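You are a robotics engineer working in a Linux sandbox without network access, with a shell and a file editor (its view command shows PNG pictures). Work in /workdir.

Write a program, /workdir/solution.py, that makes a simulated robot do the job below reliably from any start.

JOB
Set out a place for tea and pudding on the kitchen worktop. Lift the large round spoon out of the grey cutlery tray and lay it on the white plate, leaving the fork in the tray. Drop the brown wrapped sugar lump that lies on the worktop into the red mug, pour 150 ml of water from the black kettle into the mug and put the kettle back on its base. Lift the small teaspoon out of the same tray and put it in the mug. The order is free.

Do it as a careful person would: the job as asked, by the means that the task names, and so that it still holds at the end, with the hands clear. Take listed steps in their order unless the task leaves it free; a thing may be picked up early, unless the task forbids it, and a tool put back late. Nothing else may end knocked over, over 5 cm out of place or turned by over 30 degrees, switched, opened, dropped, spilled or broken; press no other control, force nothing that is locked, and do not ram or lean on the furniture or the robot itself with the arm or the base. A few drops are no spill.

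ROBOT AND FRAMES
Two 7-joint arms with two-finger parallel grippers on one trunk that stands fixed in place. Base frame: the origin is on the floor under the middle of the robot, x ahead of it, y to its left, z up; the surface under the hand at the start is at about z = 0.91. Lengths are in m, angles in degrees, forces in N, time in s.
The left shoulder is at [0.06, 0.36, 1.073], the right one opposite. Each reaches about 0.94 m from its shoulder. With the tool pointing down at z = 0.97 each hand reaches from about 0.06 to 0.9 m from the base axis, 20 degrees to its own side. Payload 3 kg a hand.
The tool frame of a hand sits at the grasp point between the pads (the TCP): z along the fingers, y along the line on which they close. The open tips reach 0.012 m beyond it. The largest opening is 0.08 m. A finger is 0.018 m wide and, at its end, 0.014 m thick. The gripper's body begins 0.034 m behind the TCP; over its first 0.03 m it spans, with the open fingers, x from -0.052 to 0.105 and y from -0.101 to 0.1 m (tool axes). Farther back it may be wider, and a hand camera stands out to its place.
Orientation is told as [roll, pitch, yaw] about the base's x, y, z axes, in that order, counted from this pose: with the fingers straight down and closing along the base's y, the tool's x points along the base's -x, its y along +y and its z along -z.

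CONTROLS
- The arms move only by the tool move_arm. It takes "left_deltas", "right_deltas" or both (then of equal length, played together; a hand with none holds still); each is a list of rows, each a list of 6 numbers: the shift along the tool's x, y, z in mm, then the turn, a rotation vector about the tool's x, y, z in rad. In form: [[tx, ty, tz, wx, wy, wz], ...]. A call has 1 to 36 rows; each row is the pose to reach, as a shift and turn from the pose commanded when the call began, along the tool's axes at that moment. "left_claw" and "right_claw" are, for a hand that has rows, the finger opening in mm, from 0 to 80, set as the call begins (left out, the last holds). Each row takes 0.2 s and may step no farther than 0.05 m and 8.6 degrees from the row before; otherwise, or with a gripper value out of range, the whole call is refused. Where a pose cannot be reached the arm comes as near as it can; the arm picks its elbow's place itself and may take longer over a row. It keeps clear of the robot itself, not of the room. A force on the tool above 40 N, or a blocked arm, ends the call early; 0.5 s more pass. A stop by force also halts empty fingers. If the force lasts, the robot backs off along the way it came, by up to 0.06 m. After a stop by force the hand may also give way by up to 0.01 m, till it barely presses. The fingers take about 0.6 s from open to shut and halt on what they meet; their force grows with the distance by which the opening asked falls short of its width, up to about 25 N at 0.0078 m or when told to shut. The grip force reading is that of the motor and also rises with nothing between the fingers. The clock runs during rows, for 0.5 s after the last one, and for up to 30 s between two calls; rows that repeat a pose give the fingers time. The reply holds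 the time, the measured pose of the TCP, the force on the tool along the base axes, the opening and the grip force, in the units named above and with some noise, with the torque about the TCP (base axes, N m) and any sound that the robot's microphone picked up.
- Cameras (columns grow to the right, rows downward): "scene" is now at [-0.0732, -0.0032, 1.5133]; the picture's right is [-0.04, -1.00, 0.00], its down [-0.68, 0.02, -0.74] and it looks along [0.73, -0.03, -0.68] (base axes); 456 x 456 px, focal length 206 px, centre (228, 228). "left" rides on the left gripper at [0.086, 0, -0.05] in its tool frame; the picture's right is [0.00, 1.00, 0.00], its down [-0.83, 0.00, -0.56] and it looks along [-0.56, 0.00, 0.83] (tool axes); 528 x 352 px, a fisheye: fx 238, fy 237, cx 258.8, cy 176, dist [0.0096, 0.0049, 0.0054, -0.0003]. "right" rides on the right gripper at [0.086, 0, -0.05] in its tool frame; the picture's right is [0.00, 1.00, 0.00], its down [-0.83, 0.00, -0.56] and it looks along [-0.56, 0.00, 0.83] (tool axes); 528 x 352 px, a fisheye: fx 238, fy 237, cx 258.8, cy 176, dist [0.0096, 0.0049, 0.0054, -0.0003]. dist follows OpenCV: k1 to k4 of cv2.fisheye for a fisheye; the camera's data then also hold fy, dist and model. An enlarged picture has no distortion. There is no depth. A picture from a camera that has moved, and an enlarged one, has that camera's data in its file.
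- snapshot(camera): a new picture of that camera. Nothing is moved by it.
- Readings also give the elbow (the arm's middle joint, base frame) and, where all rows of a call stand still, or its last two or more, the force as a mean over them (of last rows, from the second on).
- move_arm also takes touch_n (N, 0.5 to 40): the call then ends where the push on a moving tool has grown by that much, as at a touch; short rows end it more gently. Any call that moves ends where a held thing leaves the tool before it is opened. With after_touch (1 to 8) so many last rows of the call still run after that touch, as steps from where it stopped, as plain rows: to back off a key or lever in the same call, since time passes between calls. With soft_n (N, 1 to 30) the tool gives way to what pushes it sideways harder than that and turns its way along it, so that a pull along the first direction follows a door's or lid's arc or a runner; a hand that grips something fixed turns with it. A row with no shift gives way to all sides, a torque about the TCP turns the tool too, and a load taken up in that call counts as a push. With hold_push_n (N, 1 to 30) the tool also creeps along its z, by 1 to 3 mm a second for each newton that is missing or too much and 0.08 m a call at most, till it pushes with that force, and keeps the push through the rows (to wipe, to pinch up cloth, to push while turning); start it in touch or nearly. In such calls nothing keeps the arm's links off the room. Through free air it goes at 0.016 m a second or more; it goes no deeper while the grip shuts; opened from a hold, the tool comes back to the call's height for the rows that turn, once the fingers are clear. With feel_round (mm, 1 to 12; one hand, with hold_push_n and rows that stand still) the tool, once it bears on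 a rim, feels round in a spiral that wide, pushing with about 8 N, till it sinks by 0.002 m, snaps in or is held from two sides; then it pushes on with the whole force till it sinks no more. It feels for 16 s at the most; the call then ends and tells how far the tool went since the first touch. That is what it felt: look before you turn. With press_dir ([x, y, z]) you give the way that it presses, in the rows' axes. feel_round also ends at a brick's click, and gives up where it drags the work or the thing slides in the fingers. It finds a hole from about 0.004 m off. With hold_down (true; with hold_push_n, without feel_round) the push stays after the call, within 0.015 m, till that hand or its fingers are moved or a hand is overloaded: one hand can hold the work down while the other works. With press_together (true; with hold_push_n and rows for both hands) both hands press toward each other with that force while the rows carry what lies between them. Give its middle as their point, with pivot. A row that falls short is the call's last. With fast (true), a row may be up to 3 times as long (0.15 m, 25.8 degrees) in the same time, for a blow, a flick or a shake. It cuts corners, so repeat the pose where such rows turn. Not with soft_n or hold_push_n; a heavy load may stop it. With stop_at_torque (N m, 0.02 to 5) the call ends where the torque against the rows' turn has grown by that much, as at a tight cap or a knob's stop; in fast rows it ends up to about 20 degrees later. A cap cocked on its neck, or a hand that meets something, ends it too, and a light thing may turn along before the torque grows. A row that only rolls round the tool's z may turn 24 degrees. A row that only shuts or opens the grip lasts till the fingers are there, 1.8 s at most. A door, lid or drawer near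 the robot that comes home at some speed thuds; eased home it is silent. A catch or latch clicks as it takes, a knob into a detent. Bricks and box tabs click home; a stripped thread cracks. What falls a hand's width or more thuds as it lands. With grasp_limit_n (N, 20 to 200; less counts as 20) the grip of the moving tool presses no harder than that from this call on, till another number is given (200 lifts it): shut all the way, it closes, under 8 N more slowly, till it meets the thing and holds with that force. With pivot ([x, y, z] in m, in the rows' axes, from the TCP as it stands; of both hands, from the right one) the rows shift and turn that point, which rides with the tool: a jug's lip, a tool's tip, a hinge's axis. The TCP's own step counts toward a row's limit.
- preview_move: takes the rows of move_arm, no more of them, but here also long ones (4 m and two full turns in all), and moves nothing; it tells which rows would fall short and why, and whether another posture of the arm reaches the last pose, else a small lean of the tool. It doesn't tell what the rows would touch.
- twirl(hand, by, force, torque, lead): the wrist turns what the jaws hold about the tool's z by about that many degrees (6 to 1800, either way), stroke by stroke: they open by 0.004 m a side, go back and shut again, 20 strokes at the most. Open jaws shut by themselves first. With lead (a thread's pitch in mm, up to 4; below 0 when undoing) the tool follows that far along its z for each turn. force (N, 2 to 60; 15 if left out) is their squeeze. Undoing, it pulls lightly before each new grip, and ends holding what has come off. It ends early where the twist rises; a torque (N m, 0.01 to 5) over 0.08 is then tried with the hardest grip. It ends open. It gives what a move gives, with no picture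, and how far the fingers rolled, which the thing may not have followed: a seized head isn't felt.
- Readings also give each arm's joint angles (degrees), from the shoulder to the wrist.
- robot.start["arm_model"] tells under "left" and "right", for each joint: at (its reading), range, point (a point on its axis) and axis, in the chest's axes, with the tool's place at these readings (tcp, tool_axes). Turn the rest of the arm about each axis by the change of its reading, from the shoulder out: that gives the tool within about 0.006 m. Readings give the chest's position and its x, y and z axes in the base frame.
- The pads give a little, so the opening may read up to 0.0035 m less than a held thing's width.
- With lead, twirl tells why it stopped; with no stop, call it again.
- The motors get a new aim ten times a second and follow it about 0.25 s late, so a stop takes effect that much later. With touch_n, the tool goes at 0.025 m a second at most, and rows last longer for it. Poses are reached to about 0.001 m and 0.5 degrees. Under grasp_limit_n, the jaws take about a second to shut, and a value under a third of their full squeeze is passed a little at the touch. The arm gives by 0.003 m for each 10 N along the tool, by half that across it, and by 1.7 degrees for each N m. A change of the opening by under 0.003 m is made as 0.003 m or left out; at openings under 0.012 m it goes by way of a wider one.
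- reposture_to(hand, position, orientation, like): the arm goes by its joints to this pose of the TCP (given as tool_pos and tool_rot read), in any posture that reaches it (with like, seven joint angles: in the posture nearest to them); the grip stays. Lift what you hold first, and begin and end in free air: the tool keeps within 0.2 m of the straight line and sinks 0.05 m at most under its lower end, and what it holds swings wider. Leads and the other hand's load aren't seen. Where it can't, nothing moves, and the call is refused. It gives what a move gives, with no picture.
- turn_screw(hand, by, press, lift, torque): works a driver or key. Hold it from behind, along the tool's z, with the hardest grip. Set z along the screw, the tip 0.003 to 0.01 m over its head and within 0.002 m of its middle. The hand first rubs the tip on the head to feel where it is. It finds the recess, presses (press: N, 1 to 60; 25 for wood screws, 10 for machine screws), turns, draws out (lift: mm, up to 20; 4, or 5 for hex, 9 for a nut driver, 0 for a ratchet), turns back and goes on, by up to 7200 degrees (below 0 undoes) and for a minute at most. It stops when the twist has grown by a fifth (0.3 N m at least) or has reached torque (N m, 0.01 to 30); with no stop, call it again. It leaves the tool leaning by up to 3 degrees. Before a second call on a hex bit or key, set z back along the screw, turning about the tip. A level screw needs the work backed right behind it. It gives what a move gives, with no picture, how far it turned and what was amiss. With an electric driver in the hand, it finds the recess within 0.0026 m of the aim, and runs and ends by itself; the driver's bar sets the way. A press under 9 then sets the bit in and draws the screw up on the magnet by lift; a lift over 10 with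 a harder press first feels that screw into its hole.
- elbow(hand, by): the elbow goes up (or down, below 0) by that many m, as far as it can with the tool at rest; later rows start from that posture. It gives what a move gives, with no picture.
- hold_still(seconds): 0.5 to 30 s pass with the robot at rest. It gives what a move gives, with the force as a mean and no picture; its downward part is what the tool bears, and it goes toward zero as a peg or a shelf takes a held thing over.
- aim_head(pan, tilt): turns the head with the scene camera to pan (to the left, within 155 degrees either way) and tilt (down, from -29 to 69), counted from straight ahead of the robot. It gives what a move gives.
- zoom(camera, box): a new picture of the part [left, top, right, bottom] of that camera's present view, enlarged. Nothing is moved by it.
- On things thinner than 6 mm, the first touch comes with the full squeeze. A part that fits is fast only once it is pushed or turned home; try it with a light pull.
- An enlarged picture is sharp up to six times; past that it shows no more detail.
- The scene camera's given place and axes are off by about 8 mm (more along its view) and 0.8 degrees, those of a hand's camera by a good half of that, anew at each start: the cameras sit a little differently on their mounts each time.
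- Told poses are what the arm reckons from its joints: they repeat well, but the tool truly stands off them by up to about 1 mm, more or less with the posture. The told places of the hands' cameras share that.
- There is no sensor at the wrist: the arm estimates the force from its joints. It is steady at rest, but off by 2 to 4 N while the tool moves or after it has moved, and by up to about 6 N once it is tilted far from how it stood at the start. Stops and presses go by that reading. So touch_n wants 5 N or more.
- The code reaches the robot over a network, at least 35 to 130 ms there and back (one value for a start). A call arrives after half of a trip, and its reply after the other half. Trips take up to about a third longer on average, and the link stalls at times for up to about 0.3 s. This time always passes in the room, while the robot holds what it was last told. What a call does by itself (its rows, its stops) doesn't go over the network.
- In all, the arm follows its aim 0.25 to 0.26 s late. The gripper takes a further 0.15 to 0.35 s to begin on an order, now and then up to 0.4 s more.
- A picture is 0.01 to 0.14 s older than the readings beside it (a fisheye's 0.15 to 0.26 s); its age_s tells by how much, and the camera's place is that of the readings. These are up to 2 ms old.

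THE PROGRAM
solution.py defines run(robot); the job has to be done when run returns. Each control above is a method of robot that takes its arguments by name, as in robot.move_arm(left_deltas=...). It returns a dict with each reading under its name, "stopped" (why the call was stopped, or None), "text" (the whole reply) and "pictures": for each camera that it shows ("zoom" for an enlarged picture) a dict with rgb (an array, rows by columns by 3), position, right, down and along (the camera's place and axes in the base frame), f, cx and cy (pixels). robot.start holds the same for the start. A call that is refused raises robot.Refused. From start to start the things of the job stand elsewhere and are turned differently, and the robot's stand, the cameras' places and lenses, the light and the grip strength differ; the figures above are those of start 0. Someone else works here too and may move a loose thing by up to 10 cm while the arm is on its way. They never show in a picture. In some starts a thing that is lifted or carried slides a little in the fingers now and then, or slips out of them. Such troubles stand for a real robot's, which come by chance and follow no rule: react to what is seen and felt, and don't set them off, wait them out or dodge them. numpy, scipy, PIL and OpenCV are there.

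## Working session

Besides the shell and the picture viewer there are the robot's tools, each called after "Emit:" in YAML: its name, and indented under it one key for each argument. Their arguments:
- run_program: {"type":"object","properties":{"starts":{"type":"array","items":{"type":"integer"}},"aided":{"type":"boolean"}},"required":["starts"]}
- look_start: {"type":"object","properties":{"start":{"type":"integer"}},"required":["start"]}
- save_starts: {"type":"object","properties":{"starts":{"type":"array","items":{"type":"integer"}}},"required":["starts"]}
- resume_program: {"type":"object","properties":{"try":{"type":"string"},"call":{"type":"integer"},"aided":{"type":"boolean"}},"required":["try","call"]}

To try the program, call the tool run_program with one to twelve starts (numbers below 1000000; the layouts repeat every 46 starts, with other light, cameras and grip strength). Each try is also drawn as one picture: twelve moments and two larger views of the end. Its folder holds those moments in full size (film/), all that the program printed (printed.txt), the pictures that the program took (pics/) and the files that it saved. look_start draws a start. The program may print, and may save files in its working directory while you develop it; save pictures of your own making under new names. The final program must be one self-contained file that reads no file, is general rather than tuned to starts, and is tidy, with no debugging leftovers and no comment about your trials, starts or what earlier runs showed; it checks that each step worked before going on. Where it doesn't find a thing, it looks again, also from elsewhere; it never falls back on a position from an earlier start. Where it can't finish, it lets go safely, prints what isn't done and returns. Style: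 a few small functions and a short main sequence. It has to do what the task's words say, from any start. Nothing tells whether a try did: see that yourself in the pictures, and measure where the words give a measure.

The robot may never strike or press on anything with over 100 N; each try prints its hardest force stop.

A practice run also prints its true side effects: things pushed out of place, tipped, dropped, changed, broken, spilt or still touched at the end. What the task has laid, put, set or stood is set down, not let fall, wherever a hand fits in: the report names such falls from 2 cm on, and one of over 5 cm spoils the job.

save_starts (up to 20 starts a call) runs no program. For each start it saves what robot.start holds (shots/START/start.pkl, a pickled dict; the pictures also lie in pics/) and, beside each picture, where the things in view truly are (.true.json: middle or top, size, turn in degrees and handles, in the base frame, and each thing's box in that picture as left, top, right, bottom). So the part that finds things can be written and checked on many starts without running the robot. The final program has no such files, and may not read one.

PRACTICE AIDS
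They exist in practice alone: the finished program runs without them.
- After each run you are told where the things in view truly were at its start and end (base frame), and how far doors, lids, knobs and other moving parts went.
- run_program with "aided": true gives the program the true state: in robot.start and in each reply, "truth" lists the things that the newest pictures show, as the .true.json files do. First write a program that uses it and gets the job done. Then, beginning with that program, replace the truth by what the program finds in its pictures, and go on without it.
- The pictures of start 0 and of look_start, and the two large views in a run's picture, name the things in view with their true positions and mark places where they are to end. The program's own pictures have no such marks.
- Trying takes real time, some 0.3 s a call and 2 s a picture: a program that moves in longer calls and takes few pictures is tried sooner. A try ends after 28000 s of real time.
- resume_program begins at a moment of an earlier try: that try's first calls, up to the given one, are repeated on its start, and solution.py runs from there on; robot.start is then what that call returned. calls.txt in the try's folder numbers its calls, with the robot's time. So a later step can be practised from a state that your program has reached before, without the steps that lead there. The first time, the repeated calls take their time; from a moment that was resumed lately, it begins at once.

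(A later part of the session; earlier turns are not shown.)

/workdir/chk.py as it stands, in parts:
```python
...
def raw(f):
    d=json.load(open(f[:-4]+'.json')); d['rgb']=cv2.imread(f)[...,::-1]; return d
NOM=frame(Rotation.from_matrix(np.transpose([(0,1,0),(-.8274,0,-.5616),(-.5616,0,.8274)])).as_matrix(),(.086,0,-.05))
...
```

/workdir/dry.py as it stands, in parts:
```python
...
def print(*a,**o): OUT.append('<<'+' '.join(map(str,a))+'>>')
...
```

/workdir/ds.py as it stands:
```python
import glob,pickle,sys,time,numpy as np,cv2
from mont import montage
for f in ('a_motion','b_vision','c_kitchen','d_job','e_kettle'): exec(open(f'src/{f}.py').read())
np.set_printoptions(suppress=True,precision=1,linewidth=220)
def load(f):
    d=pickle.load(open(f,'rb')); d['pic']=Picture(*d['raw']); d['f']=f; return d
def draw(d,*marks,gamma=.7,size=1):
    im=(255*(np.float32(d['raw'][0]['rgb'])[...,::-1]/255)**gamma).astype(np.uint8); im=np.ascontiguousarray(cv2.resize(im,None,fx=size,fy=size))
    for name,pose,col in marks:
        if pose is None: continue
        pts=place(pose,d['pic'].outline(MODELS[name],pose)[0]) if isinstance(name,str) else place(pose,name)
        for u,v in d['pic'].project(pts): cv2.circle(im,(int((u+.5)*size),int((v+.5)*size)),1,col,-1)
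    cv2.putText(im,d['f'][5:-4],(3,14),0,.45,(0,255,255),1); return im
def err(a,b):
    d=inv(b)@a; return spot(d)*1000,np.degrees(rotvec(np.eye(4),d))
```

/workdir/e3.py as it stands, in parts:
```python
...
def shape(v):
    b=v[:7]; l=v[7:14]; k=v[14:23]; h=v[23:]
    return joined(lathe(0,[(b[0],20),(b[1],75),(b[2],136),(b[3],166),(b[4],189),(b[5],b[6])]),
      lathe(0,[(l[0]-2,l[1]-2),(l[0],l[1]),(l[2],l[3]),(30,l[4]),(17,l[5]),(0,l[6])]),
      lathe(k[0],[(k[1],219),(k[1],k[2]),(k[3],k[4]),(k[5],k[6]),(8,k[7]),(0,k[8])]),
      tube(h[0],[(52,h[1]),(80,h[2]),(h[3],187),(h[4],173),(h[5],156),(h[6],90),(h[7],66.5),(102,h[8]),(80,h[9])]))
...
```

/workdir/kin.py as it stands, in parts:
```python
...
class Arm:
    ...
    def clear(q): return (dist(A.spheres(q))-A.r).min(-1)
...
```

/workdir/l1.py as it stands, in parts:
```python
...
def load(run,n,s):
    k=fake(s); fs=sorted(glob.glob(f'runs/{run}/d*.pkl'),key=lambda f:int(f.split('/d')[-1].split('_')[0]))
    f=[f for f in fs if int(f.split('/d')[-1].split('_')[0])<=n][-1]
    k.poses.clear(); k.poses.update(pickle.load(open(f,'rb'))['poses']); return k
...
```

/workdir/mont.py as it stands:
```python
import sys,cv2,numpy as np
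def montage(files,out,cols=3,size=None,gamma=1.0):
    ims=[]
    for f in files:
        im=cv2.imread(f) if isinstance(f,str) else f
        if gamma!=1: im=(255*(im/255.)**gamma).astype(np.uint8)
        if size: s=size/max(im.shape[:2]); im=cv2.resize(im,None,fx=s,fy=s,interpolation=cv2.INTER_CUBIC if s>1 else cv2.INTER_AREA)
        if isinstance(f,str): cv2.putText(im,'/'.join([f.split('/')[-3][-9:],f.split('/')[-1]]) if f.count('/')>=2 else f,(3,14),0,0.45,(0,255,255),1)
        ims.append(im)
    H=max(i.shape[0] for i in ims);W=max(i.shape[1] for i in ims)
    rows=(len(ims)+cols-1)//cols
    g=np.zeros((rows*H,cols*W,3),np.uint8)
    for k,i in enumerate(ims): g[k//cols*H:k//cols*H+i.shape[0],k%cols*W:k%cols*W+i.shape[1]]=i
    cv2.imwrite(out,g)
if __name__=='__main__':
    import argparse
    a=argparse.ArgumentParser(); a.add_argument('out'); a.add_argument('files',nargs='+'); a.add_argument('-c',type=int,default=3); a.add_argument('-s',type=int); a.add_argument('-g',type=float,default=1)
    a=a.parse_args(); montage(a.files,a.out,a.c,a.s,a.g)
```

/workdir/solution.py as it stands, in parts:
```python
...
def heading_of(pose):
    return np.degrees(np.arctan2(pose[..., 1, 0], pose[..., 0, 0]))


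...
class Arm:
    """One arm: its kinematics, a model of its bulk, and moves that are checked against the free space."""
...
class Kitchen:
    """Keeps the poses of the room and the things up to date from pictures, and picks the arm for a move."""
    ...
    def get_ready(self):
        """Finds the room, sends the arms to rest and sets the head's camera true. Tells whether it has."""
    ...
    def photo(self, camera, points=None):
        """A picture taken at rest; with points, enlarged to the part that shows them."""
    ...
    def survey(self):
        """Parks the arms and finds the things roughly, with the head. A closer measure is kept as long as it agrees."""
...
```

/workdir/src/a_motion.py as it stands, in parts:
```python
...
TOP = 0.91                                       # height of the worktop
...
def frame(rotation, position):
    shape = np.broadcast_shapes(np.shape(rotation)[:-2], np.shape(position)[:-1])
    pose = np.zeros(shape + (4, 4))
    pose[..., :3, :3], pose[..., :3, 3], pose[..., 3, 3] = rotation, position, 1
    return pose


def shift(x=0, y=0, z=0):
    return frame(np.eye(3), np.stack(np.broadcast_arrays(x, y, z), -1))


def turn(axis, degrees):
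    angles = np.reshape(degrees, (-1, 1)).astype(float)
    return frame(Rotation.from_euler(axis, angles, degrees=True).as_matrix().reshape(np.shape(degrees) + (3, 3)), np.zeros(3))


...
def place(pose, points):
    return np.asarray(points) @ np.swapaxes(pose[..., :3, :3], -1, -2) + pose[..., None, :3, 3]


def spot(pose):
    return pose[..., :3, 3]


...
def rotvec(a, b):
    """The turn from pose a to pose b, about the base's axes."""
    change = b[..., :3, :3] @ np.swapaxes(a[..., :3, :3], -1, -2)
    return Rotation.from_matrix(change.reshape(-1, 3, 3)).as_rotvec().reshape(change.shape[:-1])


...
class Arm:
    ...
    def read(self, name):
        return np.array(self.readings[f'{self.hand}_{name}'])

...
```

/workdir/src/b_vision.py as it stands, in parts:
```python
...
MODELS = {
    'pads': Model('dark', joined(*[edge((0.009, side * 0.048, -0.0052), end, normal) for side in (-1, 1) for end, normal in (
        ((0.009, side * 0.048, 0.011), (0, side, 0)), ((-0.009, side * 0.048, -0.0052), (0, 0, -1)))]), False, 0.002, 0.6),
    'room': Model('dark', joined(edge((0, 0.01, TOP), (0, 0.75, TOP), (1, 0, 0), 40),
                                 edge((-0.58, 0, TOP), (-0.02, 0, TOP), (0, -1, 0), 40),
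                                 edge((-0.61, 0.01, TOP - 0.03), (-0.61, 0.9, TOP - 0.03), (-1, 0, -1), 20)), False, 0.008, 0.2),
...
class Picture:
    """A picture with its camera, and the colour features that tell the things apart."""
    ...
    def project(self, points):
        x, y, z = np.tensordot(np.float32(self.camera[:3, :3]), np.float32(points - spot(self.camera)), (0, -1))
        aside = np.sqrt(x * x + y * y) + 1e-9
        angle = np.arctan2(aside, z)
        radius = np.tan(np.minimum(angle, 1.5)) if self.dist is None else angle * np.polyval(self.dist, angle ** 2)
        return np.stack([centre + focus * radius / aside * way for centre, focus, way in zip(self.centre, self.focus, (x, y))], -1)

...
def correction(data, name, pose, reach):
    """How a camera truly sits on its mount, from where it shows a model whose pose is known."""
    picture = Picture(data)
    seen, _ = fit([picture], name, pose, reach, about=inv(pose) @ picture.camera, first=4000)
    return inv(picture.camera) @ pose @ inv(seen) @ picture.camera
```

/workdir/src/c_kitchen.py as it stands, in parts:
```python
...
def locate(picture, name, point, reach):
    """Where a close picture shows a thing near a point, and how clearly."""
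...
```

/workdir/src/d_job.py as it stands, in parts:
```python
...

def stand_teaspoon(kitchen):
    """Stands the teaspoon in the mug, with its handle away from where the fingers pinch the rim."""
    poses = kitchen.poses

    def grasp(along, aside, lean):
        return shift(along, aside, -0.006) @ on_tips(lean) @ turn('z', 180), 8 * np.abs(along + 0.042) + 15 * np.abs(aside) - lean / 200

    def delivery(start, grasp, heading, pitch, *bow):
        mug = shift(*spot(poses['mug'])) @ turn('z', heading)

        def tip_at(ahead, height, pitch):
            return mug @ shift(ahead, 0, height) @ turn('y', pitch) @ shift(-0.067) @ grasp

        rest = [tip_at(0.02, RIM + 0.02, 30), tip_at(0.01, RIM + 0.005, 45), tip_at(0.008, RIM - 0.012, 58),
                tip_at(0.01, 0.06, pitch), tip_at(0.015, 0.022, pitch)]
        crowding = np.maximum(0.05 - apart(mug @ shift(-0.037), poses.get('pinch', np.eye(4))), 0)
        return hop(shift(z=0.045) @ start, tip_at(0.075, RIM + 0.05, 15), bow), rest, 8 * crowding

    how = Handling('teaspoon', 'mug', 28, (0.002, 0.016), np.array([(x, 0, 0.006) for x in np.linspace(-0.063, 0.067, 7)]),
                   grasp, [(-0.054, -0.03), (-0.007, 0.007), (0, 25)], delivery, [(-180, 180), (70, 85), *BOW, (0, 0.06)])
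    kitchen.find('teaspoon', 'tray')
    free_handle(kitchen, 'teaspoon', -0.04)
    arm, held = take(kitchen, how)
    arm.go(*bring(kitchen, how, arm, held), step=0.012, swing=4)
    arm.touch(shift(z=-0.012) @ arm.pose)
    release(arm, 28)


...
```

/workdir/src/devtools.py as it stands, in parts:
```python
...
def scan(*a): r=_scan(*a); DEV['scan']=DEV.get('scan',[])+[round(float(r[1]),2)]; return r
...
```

View /workdir/mine/m1.png

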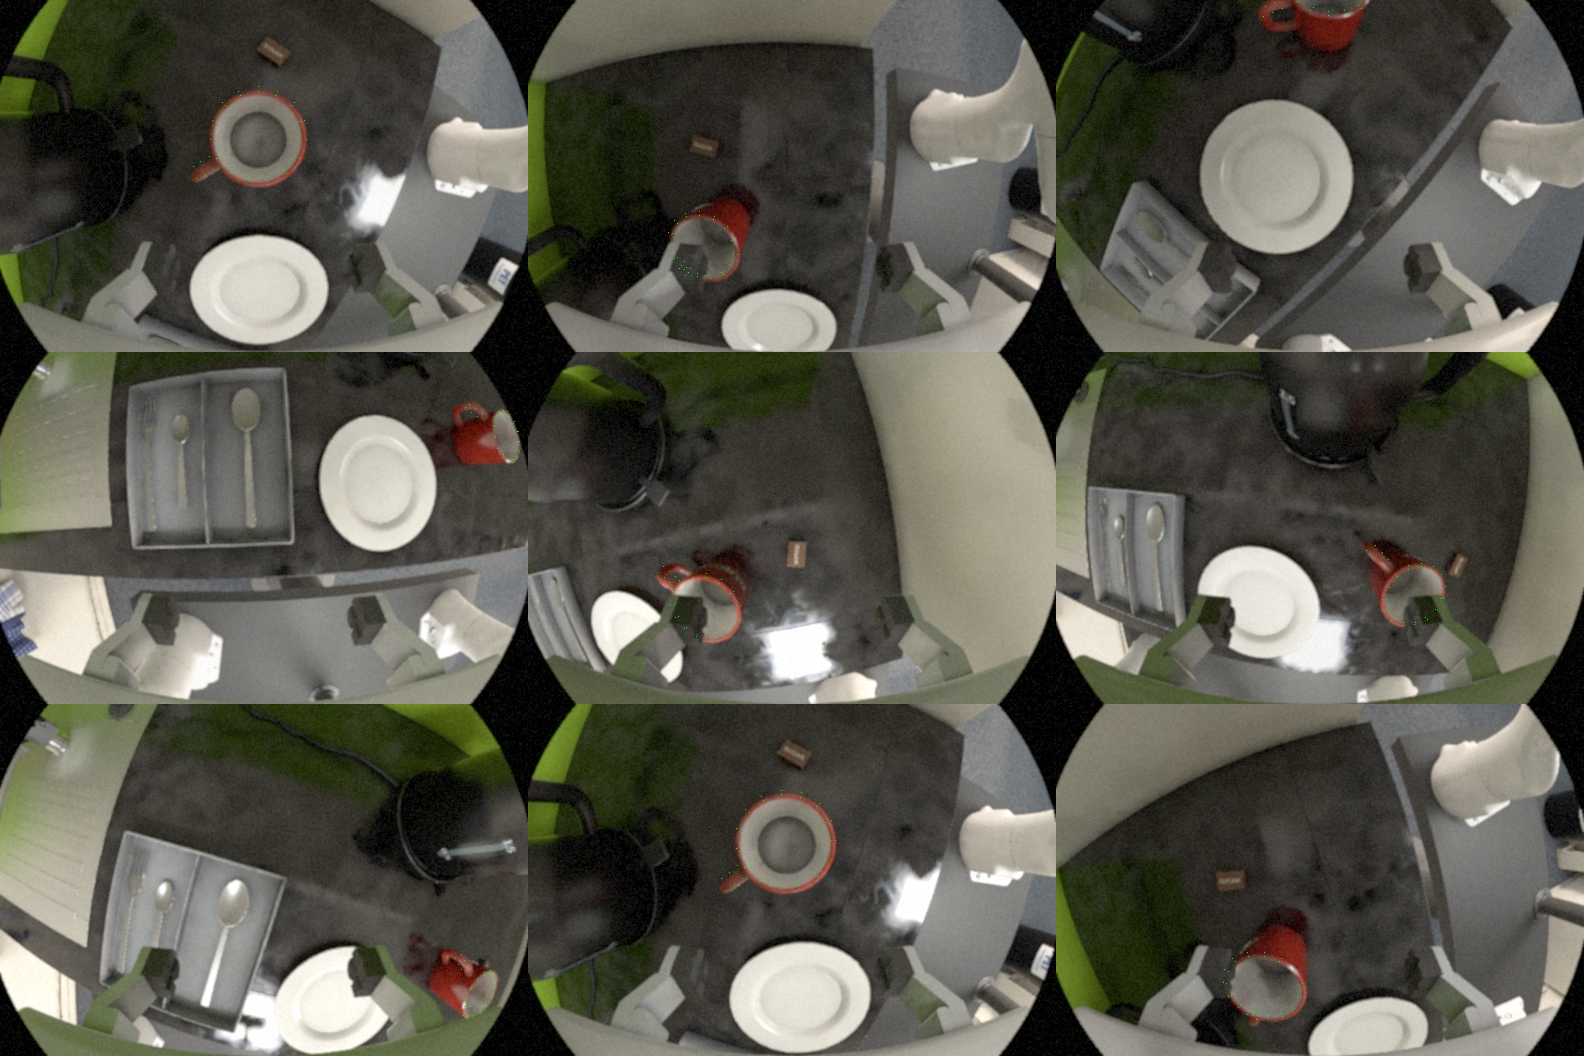

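```bash
cd /workdir && export OMP_NUM_THREADS=1 OPENBLAS_NUM_THREADS=1 && cat > m2.py <<'EOF'
exec(open('chk.py').read().split('rows=[]')[0])
run='runs/057_start316'
d=raw(run+f'/pics/000_right.png'); mug=shift(.5,-.19,TOP)@turn('z',52)@shift(-.0195)
_fit=fit; S=[]
def fit(*a,**o): r=_fit(*a,**o); S.append(r[1]); return r
for i in range(12):
    c=correction(d,'pads',Picture(d).camera@inv(NOM),(0.012,0.012,0.014,1.5)); s0=S[-1]
    p=Picture(raw(run+'/pics/021_right.png'),c); pose,s=locate(p,'mug',spot(mug),.15)
    print(round(s0,3),spot(c)*1000,np.degrees(rotvec(np.eye(4),c)),round(s,2),(spot(pose)-spot(mug))*1000)
import mont; mont.montage([run+'/pics/000_right.png',run+'/pics/000_left.png',run+'/pics/016_zoom.png'],'mine/m1.png',3,gamma=.7)
EOF
python3 m2.py; head -30 runs/057_start316/calls.txt | cut -c1-200; cat runs/057_start316/pics/021_right.json
```

```text
1 1.2 s hold_still
2 1.2 s snapshot
3 2.3 s hold_still
4 2.3 s snapshot
5 3.4 s hold_still
6 3.5 s snapshot
7 5.8 s move_arm
8 7.9 s reposture_to
9 9.3 s move_arm
10 10.6 s reposture_to
11 11.6 s hold_still
12 11.7 s snapshot
13 12.8 s hold_still
14 12.9 s snapshot
15 12.9 s zoom
16 20.9 s reposture_to
17 23.0 s reposture_to
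18 24.1 s hold_still
19 24.1 s snapshot
20 26.4 s reposture_to
21 27.4 s hold_still
22 27.5 s snapshot
23 30.4 s reposture_to
24 31.4 s hold_still
25 31.5 s snapshot
26 33.8 s reposture_to
27 34.9 s hold_still
28 34.9 s snapshot
29 39.2 s reposture_to
30 40.2 s hold_still
{"position": [0.4835, -0.2019, 1.1957], "right": [-0.9301, -0.3672, 0.0022], "down": [-0.3631, 0.9207, 0.143], "along": [-0.0545, 0.1322, -0.9897], "f": 238.0, "cx": 258.8, "cy": 176.0, "fy": 237.0, "dist": [0.0096, 0.0049, 0.0054, -0.0003], "model": "fisheye", "age_s": 0.203}Traceback (most recent call last):
  File "/workdir/m2.py", line 7, in <module>
    c=correction(d,'pads',Picture(d).camera@inv(NOM),(0.012,0.012,0.014,1.5)); s0=S[-1]
                                                                                  ~^^^^
IndexError: list index out of range
```

View /workdir/mine/m1.png

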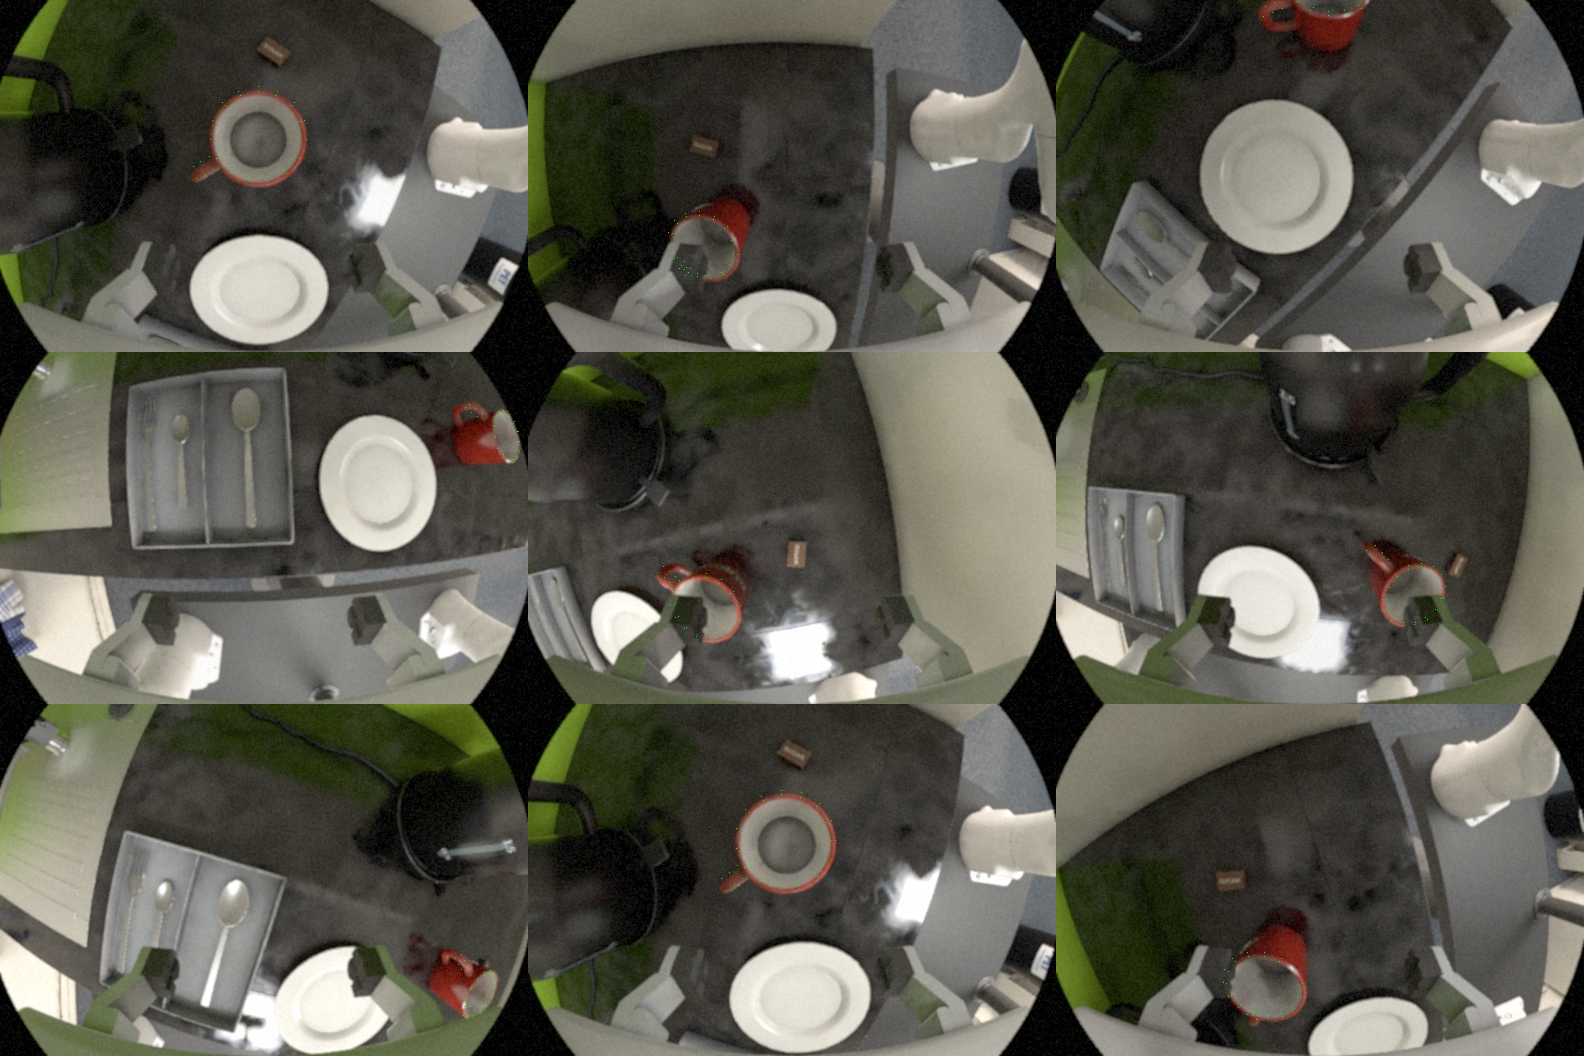

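```bash
cd /workdir && export OMP_NUM_THREADS=1 OPENBLAS_NUM_THREADS=1 && sed -i 's/^for i in range(12):/ds.fit=fit\nfor i in range(12):/' m2.py && python3 m2.py
```

```text
0.692 [-2.5  1.5 -0.6] [ 0.  -0.  -0.4] 0.7 [-0.4  3.3  0. ]
0.692 [-2.5  1.5 -0.6] [ 0.  -0.  -0.4] 0.7 [-0.4  3.4  0. ]
0.692 [-2.6  1.5 -0.6] [ 0.   0.  -0.4] 0.69 [-0.4  3.3  0. ]
0.692 [-2.6  1.5 -0.6] [ 0.   0.  -0.4] 0.69 [-0.4  3.4  0. ]
0.692 [-2.6  1.5 -0.6] [ 0.  -0.  -0.4] 0.7 [-0.4  3.4  0. ]
0.692 [-2.5  1.5 -0.6] [ 0.  -0.  -0.4] 0.69 [-0.4  3.3  0. ]
0.692 [-2.5  1.5 -0.6] [ 0.  -0.  -0.4] 0.69 [-0.4  3.3  0. ]
0.692 [-2.5  1.5 -0.6] [ 0.  -0.  -0.4] 0.69 [-0.4  3.3  0. ]
0.692 [-2.5  1.5 -0.6] [ 0.   0.  -0.4] 0.69 [-0.4  3.4  0. ]
0.692 [-2.5  1.5 -0.6] [ 0.  -0.  -0.4] 0.69 [-0.4  3.3  0. ]
0.692 [-2.5  1.5 -0.6] [ 0.   0.  -0.4] 0.69 [-0.4  3.3  0. ]
0.692 [-2.5  1.5 -0.6] [ 0.   0.  -0.4] 0.69 [-0.4  3.3  0. ]
```

Emit:
save_starts:
  starts: [316,315]

```text
shots/316: start.pkl, pics/000_scene.true.json, pics/000_right.true.json, pics/000_left.true.json
shots/315: start.pkl, pics/000_scene.true.json, pics/000_right.true.json, pics/000_left.true.json
```

```bash
cd /workdir && export OMP_NUM_THREADS=1 OPENBLAS_NUM_THREADS=1 && cat > m3.py <<'EOF'
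import sys,glob,json,pickle,numpy as np,cv2
exec(open('solution.py').read())
np.set_printoptions(suppress=True,precision=2,linewidth=220)
def raw(f):
    d=json.load(open(f[:-4]+'.json')); d['rgb']=cv2.imread(f)[...,::-1]; return d
run='runs/057_start316'; fs=sorted(glob.glob(run+'/pics/*.png'))[3:]
class R:
    start=pickle.load(open('shots/316/start.pkl','rb'))
    def hold_still(s,**a): return {}
    def snapshot(s,camera): f=fs.pop(0); print('pic',camera,f); return {'pictures':{camera:raw(f)}}
    def zoom(s,camera,box): f=fs.pop(0); print('zoom',f); return {'pictures':{'zoom':raw(f)}}
Arm.clear_out=lambda a:None
k=Kitchen(R())
for h,c in k.corrections.items(): print(h,spot(c)*1000,np.degrees(rotvec(np.eye(4),c)))
k.get_ready(); k.survey()
for n,p in k.poses.items(): print(n,spot(p)*1000,heading_of(p))
p=k.photo('right'); print(locate(p,'mug',spot(k.poses['mug']),.15))
EOF
python3 m3.py
```

```text
scene [0. 0. 0.] [0. 0. 0.]
left [-2.76 -4.42  4.65] [ 0.    0.   -0.11]
right [-8.91 -2.7  -7.18] [-0.   -0.    0.41]
pic left runs/057_start316/pics/002_left.png
pic right runs/057_start316/pics/004_right.png
pic scene runs/057_start316/pics/006_scene.png
pic scene runs/057_start316/pics/013_scene.png
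pic scene runs/057_start316/pics/015_scene.png
zoom runs/057_start316/pics/016_zoom.png
head [0. 0. 0.] 0.0
room [ 886.58 -459.07    0.  ] -0.0599894017704683
plate [404.55  -8.57 910.  ] -113.13691247869356
tray [457.3  231.38 910.  ] 89.94001059822952
sugar [ 516.73 -316.19  910.  ] -20.059989401770462
mug [ 483.68 -203.71  910.  ] -90.05998940177048
kettle [724.31 -89.17 926.  ] -82.63007718446407
pic right runs/057_start316/pics/021_right.png
(array([[ 0.66, -0.75,  0.  ,  0.49],
       [ 0.75,  0.66,  0.  , -0.21],
       [ 0.  ,  0.  ,  1.  ,  0.91],
       [ 0.  ,  0.  ,  0.  ,  1.  ]]), np.float32(0.35864678))
```

```bash
cd /workdir && export OMP_NUM_THREADS=1 OPENBLAS_NUM_THREADS=1 && cat > m4.py <<'EOF'
exec(open('m3.py').read().split("k=Kitchen")[0])
NOM=frame(Rotation.from_matrix(np.transpose([(0,1,0),(-.8274,0,-.5616),(-.5616,0,.8274)])).as_matrix(),(.086,0,-.05))
_fit=fit; S=[]
def fit(*a,**o): r=_fit(*a,**o); S.append(r[1]); return r
ims=[]
for h in ('left','right'):
    A=Arm(R(),h,{},dict(R.start)); d=R.start['pictures'][h]; M=inv(A.pose)@Picture(d).camera
    print(h,'mount',spot(M)*1000,np.degrees(rotvec(NOM,M)),A.read('width'),d['f'],d['cx'],d['cy'])
    im=np.ascontiguousarray(cv2.resize(np.uint8(255*(np.float32(d['rgb'])[...,::-1]/255)**.7),None,fx=3,fy=3,interpolation=cv2.INTER_CUBIC))
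    for i in range(6):
        c=correction(d,'pads',A.pose,(0.012,0.012,0.014,1.5)); print('  ',round(S[-1],3),spot(c)*1000,np.degrees(rotvec(np.eye(4),c)))
        for u,v in Picture(d,c).project(place(A.pose,MODELS['pads'].shape[0])): cv2.circle(im,(int(3*u+1.5),int(3*v+1.5)),1,(0,255,0),-1)
    ims.append(im[600:1000,200:1400])
cv2.imwrite('mine/m1.png',np.vstack(ims))
EOF
python3 m4.py
```

```text
left mount [ 85.5   0.8 -50.9] [-0.08 -0.08 -0.12] 0.08 238.0 258.8 176.0
   0.727 [-2.76 -4.42  4.65] [ 0.    0.   -0.11]
   0.726 [-2.73 -4.39  4.64] [ 0.    0.   -0.06]
   0.727 [-2.74 -4.41  4.68] [ 0.   -0.   -0.09]
   0.727 [-2.74 -4.39  4.68] [ 0.   -0.   -0.09]
   0.727 [-2.73 -4.42  4.69] [ 0.   0.  -0.1]
   0.727 [-2.74 -4.41  4.7 ] [ 0.    0.   -0.08]
right mount [ 86.49   1.86 -51.05] [-0.1 -0.1 -0.1] 0.08 238.0 258.8 176.0
   0.692 [-4.68  1.12  0.6 ] [ 0.   -0.   -0.36]
   0.692 [-4.76  1.21  0.6 ] [ 0.   0.  -0.5]
   0.692 [-4.71  1.16  0.64] [ 0.    0.   -0.44]
   0.692 [-4.71  1.13  0.58] [ 0.    0.   -0.44]
   0.692 [-4.7   1.14  0.61] [ 0.    0.   -0.42]
   0.692 [-4.72  1.15  0.6 ] [ 0.    0.   -0.43]
```

View /workdir/mine/m1.png

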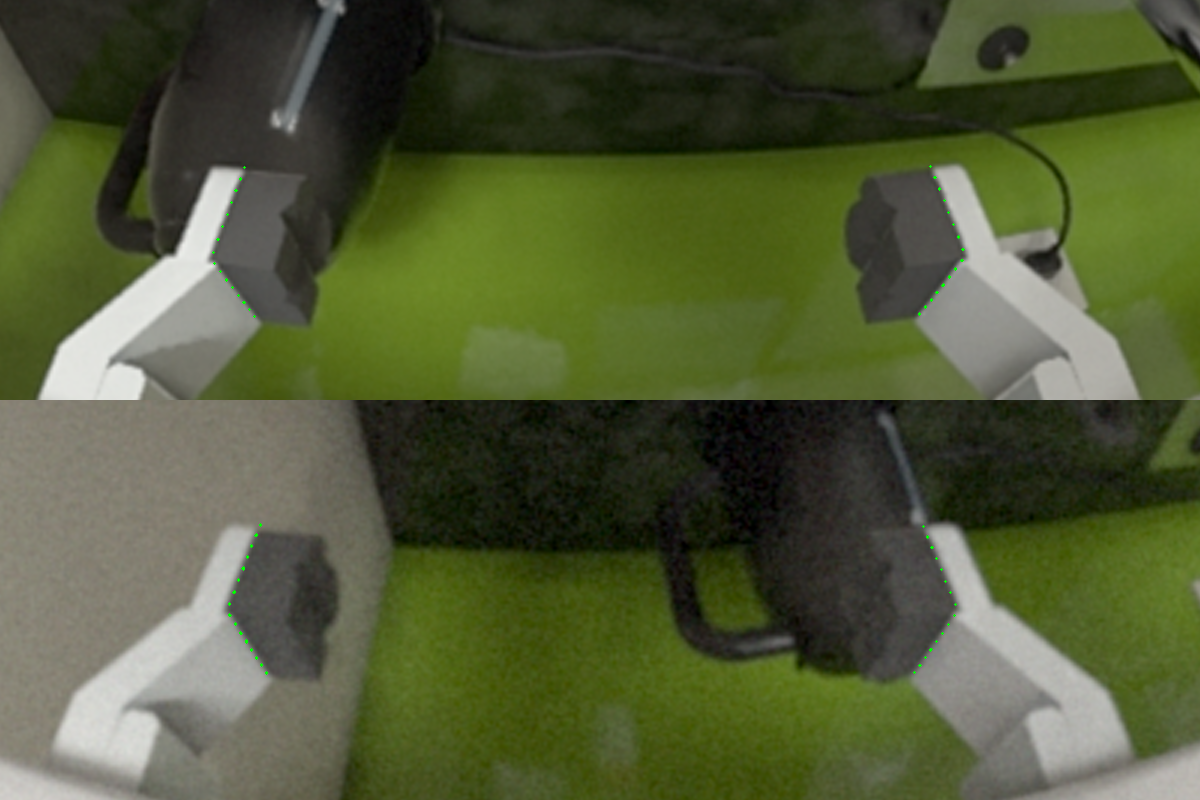

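```bash
cd /workdir && export OMP_NUM_THREADS=1 OPENBLAS_NUM_THREADS=1 && ls shots | wc -l && cat > m5.py <<'EOF'
import sys,glob,json,pickle,time,types,numpy as np,cv2
exec(open('solution.py').read())
np.set_printoptions(suppress=True,precision=1,linewidth=220)
_fit=fit; S=[]
def fit(*a,**o): r=_fit(*a,**o); S.append(r[1]); return r
t=time.time(); n=0; bad=0
for f in sorted(glob.glob('shots/*/start.pkl'),key=lambda f:-int(f.split('/')[1])):
    st=pickle.load(open(f,'rb')); R=types.SimpleNamespace(start=st)
    for h in ('left','right'):
        A=Arm(R,h,{},dict(st)); d=st['pictures'][h]; S.clear()
        C=np.array([spot(correction(d,'pads',A.pose,(0.012,0.012,0.014,1.5)))*1000 for i in range(8)]); b=np.argmax(S); n+=8
        off=np.linalg.norm(C-C[b],axis=1)>1
        if off.any() or np.abs(C[b]).max()>10: bad+=off.sum(); print(f,h,'best',round(S[b],3),C[b],[(round(float(S[i]),2),C[i].round(1).tolist()) for i in np.flatnonzero(off)],flush=True)
    if time.time()-t>200: break
print(n,bad,(time.time()-t)/n)
EOF
python3 m5.py
```

```text
48
shots/38/start.pkl left best 0.731 [1.9 3.4 0.4] [(0.69, [-2.2, -0.4, -7.9])]
shots/33/start.pkl left best 0.712 [ -0.2  -0.4 -13.9] []
shots/29/start.pkl left best 0.677 [  2.6   1.7 -12.9] []
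shots/27/start.pkl left best 0.721 [-5.5 -0.3 13.9] []
shots/25/start.pkl left best 0.735 [ 1.4  5.1 14. ] []
768 1 0.0528170649583141
```

```bash
cd /workdir && export OMP_NUM_THREADS=1 OPENBLAS_NUM_THREADS=1 && ls runs/057_start315/pics | grep png | tr '\n' ' ' | cut -c1-2500; sed -n '250,460p' runs/057_start315/calls.txt | awk '{printf "%s:%s ",$1,$4}' | sed 's/hold_still/h/g;s/reposture_to/R/g;s/move_arm/m/g;s/snapshot/S/g'
```

```text
000_left.png 000_right.png 000_scene.png 002_left.png 004_right.png 006_scene.png 017_scene.png 019_scene.png 020_zoom.png 030_right.png 036_right.png 040_right.png 047_right.png 055_right.png 060_right.png 065_right.png 092_left.png 096_left.png 111_left.png 121_right.png 129_scene.png 130_zoom.png 143_right.png 147_right.png 152_right.png 154_right.png 155_zoom.png 161_right.png 163_right.png 164_zoom.png 169_right.png 172_right.png 173_zoom.png 178_right.png 180_right.png 181_zoom.png 187_right.png 189_right.png 190_zoom.png 196_right.png 198_right.png 199_zoom.png 204_right.png 207_right.png 208_zoom.png 213_right.png 215_right.png 216_zoom.png 222_right.png 224_right.png 225_zoom.png 230_right.png 232_right.png 233_zoom.png 240_right.png 243_right.png 247_right.png 254_right.png 258_right.png 267_scene.png 268_zoom.png 273_right.png 278_right.png 281_right.png 287_right.png 293_right.png 301_scene.png 302_zoom.png 306_left.png 313_left.png 319_left.png 324_scene.png 325_zoom.png 329_left.png 337_left.png 343_left.png 348_scene.png 349_zoom.png 354_left.png 361_left.png 364_left.png 370_left.png 375_scene.png 376_zoom.png 380_left.png 391_right.png 394_right.png 403_right.png 409_scene.png 410_zoom.png 414_left.png 424_right.png 427_right.png 436_right.png 441_scene.png 442_zoom.png 446_left.png 458_right.png 461_right.png 470_right.png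 477_scene.png 478_zoom.png 482_left.png 493_left.png 505_right.png 508_right.png 513_right.png 523_right.png 528_scene.png 529_zoom.png 534_right.png 539_right.png 542_right.png 547_right.png 556_right.png 564_scene.png 565_zoom.png 569_left.png 574_left.png 577_left.png 582_left.png 590_left.png 
250:m 251:h 252:S 253:m 254:m 255:m 256:R 257:h 258:S 259:R 260:R 261:R 262:R 263:R 264:h 265:S 266:zoom 267:R 268:R 269:h 270:S 271:R 272:R 273:R 274:m 275:m 276:h 277:S 278:m 279:m 280:R 281:h 282:S 283:R 284:R 285:R 286:h 287:S 288:zoom 289:R 290:R 291:h 292:S 293:R 294:R 295:R 296:R 297:m 298:m 299:h 300:S 301:m 302:m 303:R 304:h 305:S 306:R 307:R 308:R 309:h 310:S 311:zoom 312:R 313:R 314:R 315:h 316:S 317:R 318:R 319:R 320:m 321:m 322:h 323:S 324:m 325:h 326:S 327:m 328:m 329:R 330:h 331:S 332:R 333:R 334:R 335:h 336:S 337:zoom 338:R 339:R 340:h 341:S 342:R 343:R 344:R 345:R 346:R 347:R 348:R 349:m 350:m 351:h 352:S 353:m 354:h 355:S 356:m 357:m 358:m 359:m 360:m 361:R 362:h 363:S 364:R 365:R 366:R 367:R 368:h 369:S 370:zoom 371:R 372:R 373:h 374:S 375:R 376:R 377:R 378:R 379:R 380:R 381:m 382:m 383:h 384:S 385:m 386:h 387:S 388:m 389:m 390:m 391:m 392:m 393:R 394:h 395:S 396:R 397:R 398:R 399:h 400:S 401:zoom 402:R 403:R 404:h 405:S 406:R 407:R 408:R 409:R 410:R 411:R 412:R 413:R 414:m 415:m 416:h 417:S 418:m 419:h 420:S 421:m 422:m 423:m 424:m 425:m 426:R 427:h 428:S 429:R 430:R 431:R 432:R 433:R 434:h 435:S 436:zoom 437:R 438:R 439:h 440:S 441:R 442:m 443:m 444:m 445:m 446:m 447:m 448:m 449:R 450:h 451:S 452:R 453:R 454:R 455:R 456:R 457:R 458:R 459:m 460:m 
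```

```bash
cd /workdir && P=runs/057_start315/pics; python3 mont.py mine/m1.png $P/306_left.png $P/313_left.png $P/329_left.png $P/337_left.png $P/354_left.png $P/364_left.png $P/380_left.png $P/394_right.png $P/414_left.png $P/482_left.png $P/493_left.png $P/508_right.png -c 3 -g 0.7
```

```text
(no output)
```

View /workdir/mine/m1.png

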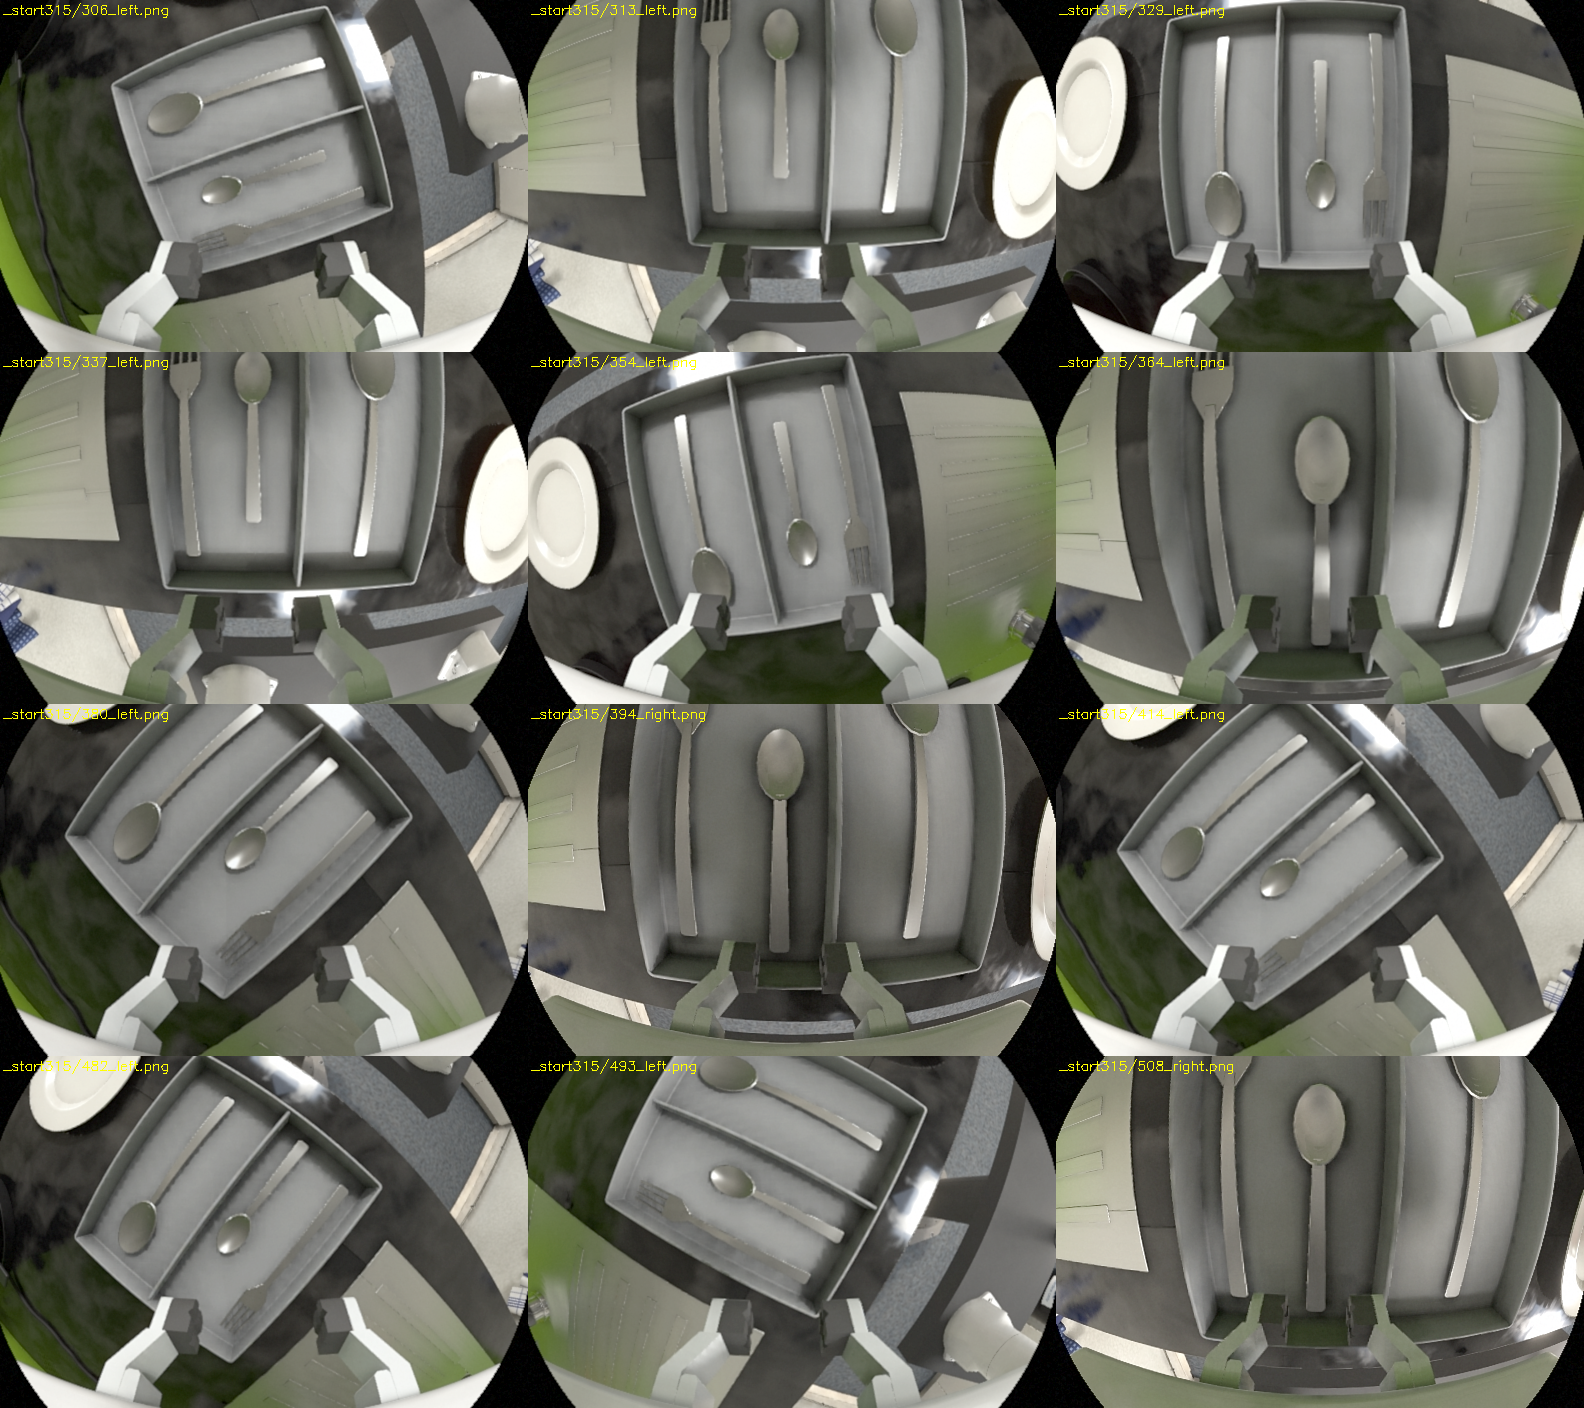

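```bash
cd /workdir && export OMP_NUM_THREADS=1 OPENBLAS_NUM_THREADS=1 && cat > m6.py <<'EOF'
exec(open('m3.py').read().split("k=Kitchen")[0].replace('316','315'))
k=Kitchen(R())
for h,c in k.corrections.items(): print(h,spot(c)*1000,np.degrees(rotvec(np.eye(4),c)))
W={}
for A in k.arms:
    W[A.hand]=correction(R.start['pictures'][A.hand],'pads',A.pose,(0.015,0.015,0.025,1.5)); print('wide',spot(W[A.hand])*1000)
for C in (k.corrections,W):
  for n in '306_left 313_left 329_left 337_left 354_left 361_left 364_left 380_left 391_right 394_right 414_left 482_left 493_left 505_right'.split():
    p=Picture(raw(f'{run}/pics/{n}.png'),C[n[4:]]); a,s=locate(p,'teaspoon',(.6,.315,0),.12); b,t=locate(p,'tray',(.6,.28,0),.05)
    print(n,'teaspoon',(spot(a)-(.6,.315,.91))*1000,round(heading_of(a),1),round(s,2),'tray',(spot(b)-(.6,.28,.91))*1000,round(heading_of(b),1),round(t,2),[round(float(scan(p,'teaspoon',shift(*spot(a)[:2],z),(.02,.02),.0015)[1]),2) for z in (.9,.907,.913,.921,.93)])
  print()
EOF
python3 m6.py
```

```text
scene [0. 0. 0.] [0. 0. 0.]
left [-4.91  1.69  1.11] [ 0.   -0.    0.46]
right [-2.95  5.02 -1.51] [-0.   -0.   -1.13]
wide [-0.67  5.26  8.37]
wide [-2.96  5.03 -1.49]
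306_left teaspoon [ 1.4  -4.74 10.33] 0.4 0.89 tray [14.61 -7.56  0.  ] -90.9 0.47 [0.7, 0.72, 0.81, 0.89, 0.78]
313_left teaspoon [ 2.39  5.29 10.  ] 0.0 0.95 tray [ 34.07 -18.09   0.  ] -179.9 0.32 [0.77, 0.82, 0.9, 0.94, 0.81]
329_left teaspoon [-5.82 -4.29 10.37] 0.1 0.92 tray [ 7.67 -1.18  0.  ] -89.6 0.46 [0.71, 0.75, 0.78, 0.92, 0.83]
337_left teaspoon [2.3  5.63 8.39] 0.1 0.82 tray [-8.2   0.62  0.  ] -90.5 0.34 [0.7, 0.72, 0.82, 0.77, 0.67]
354_left teaspoon [-6.85 -3.19 10.02] 0.2 0.91 tray [ 6.79 -6.94  0.  ] 90.0 0.47 [0.7, 0.75, 0.79, 0.91, 0.82]
361_left teaspoon [ 2.63  5.36 10.  ] -0.1 0.92 tray [ 33.95 -17.62   0.  ] 0.5 0.32 [0.78, 0.8, 0.89, 0.92, 0.77]
364_left teaspoon [-35.29  -0.93  10.  ] -0.0 0.9 tray [-10.35   2.31   0.  ] -90.7 0.43 [0.66, 0.78, 0.83, 0.93, 0.83]
380_left teaspoon [-39.13 -12.28  10.78] 0.3 0.95 tray [ 11.62 -11.47   0.  ] -91.2 0.46 [0.71, 0.84, 0.9, 0.95, 0.88]
391_right teaspoon [-40.04  -4.25   3.19] 0.7 0.96 tray [-1.38  2.72  0.  ] 0.6 0.51 [0.78, 0.89, 0.96, 0.88, 0.87]
394_right teaspoon [-40.84  -4.62   2.92] 0.8 0.96 tray [-34.     1.34   0.  ] -179.5 0.46 [0.74, 0.84, 0.97, 0.9, 0.77]
414_left teaspoon [-38.39 -12.17  11.42] 0.3 0.94 tray [13.18 -9.49  0.  ] 89.7 0.49 [0.72, 0.79, 0.87, 0.94, 0.86]
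482_left teaspoon [-39.15 -12.36  10.75] 0.3 0.92 tray [-1.36 -7.23  0.  ] -179.8 0.5 [0.73, 0.81, 0.86, 0.93, 0.85]
493_left teaspoon [-32.49   0.88  10.78] 0.2 0.92 tray [18.46 -5.18  0.  ] -89.5 0.49 [0.7, 0.76, 0.85, 0.94, 0.87]
505_right teaspoon [-39.66   4.01   3.37] 0.6 0.97 tray [-0.02  2.64  0.  ] -179.6 0.49 [0.85, 0.94, 0.97, 0.9, 0.86]

306_left teaspoon [-1.21  0.97  3.03] 1.0 0.88 tray [-0.    0.85  0.  ] -179.9 0.67 [0.7, 0.82, 0.88, 0.84, 0.76]
313_left teaspoon [-2.67  1.78  3.06] 0.7 0.94 tray [-1.19  1.33  0.  ] 0.7 0.45 [0.8, 0.87, 0.94, 0.82, 0.74]
329_left teaspoon [-1.34 -0.53  3.72] 0.9 0.9 tray [0.59 0.54 0.  ] -179.2 0.58 [0.74, 0.8, 0.91, 0.85, 0.77]
337_left teaspoon [-3.55  2.15  2.76] 0.8 0.8 tray [-1.81  1.84  0.  ] 0.6 0.49 [0.68, 0.8, 0.8, 0.71, 0.62]
354_left teaspoon [-1.7  -0.21  3.46] 0.8 0.9 tray [-0.17  0.22  0.  ] -180.0 0.62 [0.74, 0.8, 0.9, 0.85, 0.77]
361_left teaspoon [-2.82  1.88  3.67] 0.6 0.93 tray [-1.28  1.21  0.  ] 0.4 0.47 [0.78, 0.87, 0.94, 0.79, 0.71]
364_left teaspoon [-40.96  -5.32   3.43] 0.7 0.91 tray [0.24 0.82 0.  ] -179.7 0.38 [0.77, 0.83, 0.93, 0.86, 0.68]
380_left teaspoon [-38.56  -6.72   4.14] 1.1 0.93 tray [-0.12  0.96  0.  ] -179.7 0.56 [0.81, 0.89, 0.94, 0.9, 0.84]
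391_right teaspoon [-40.06  -4.25   3.24] 0.7 0.96 tray [-1.36  2.73  0.  ] -179.4 0.51 [0.78, 0.89, 0.96, 0.88, 0.87]
394_right teaspoon [-40.84  -4.6    2.9 ] 0.8 0.96 tray [-34.11   1.38   0.  ] -179.5 0.46 [0.74, 0.84, 0.97, 0.9, 0.77]
414_left teaspoon [-38.24  -6.25   4.85] 1.0 0.93 tray [0.56 1.37 0.  ] -179.7 0.69 [0.79, 0.87, 0.94, 0.88, 0.89]
482_left teaspoon [-37.97  -6.54   4.45] 1.0 0.9 tray [0.99 0.94 0.  ] -179.6 0.78 [0.79, 0.86, 0.92, 0.87, 0.87]
493_left teaspoon [-38.22   3.14   4.29] 1.0 0.93 tray [0.56 1.43 0.  ] -179.6 0.61 [0.74, 0.86, 0.93, 0.88, 0.88]
505_right teaspoon [-39.76   4.06   3.59] 0.6 0.97 tray [0.01 2.64 0.  ] -179.6 0.49 [0.85, 0.94, 0.97, 0.9, 0.86]
```

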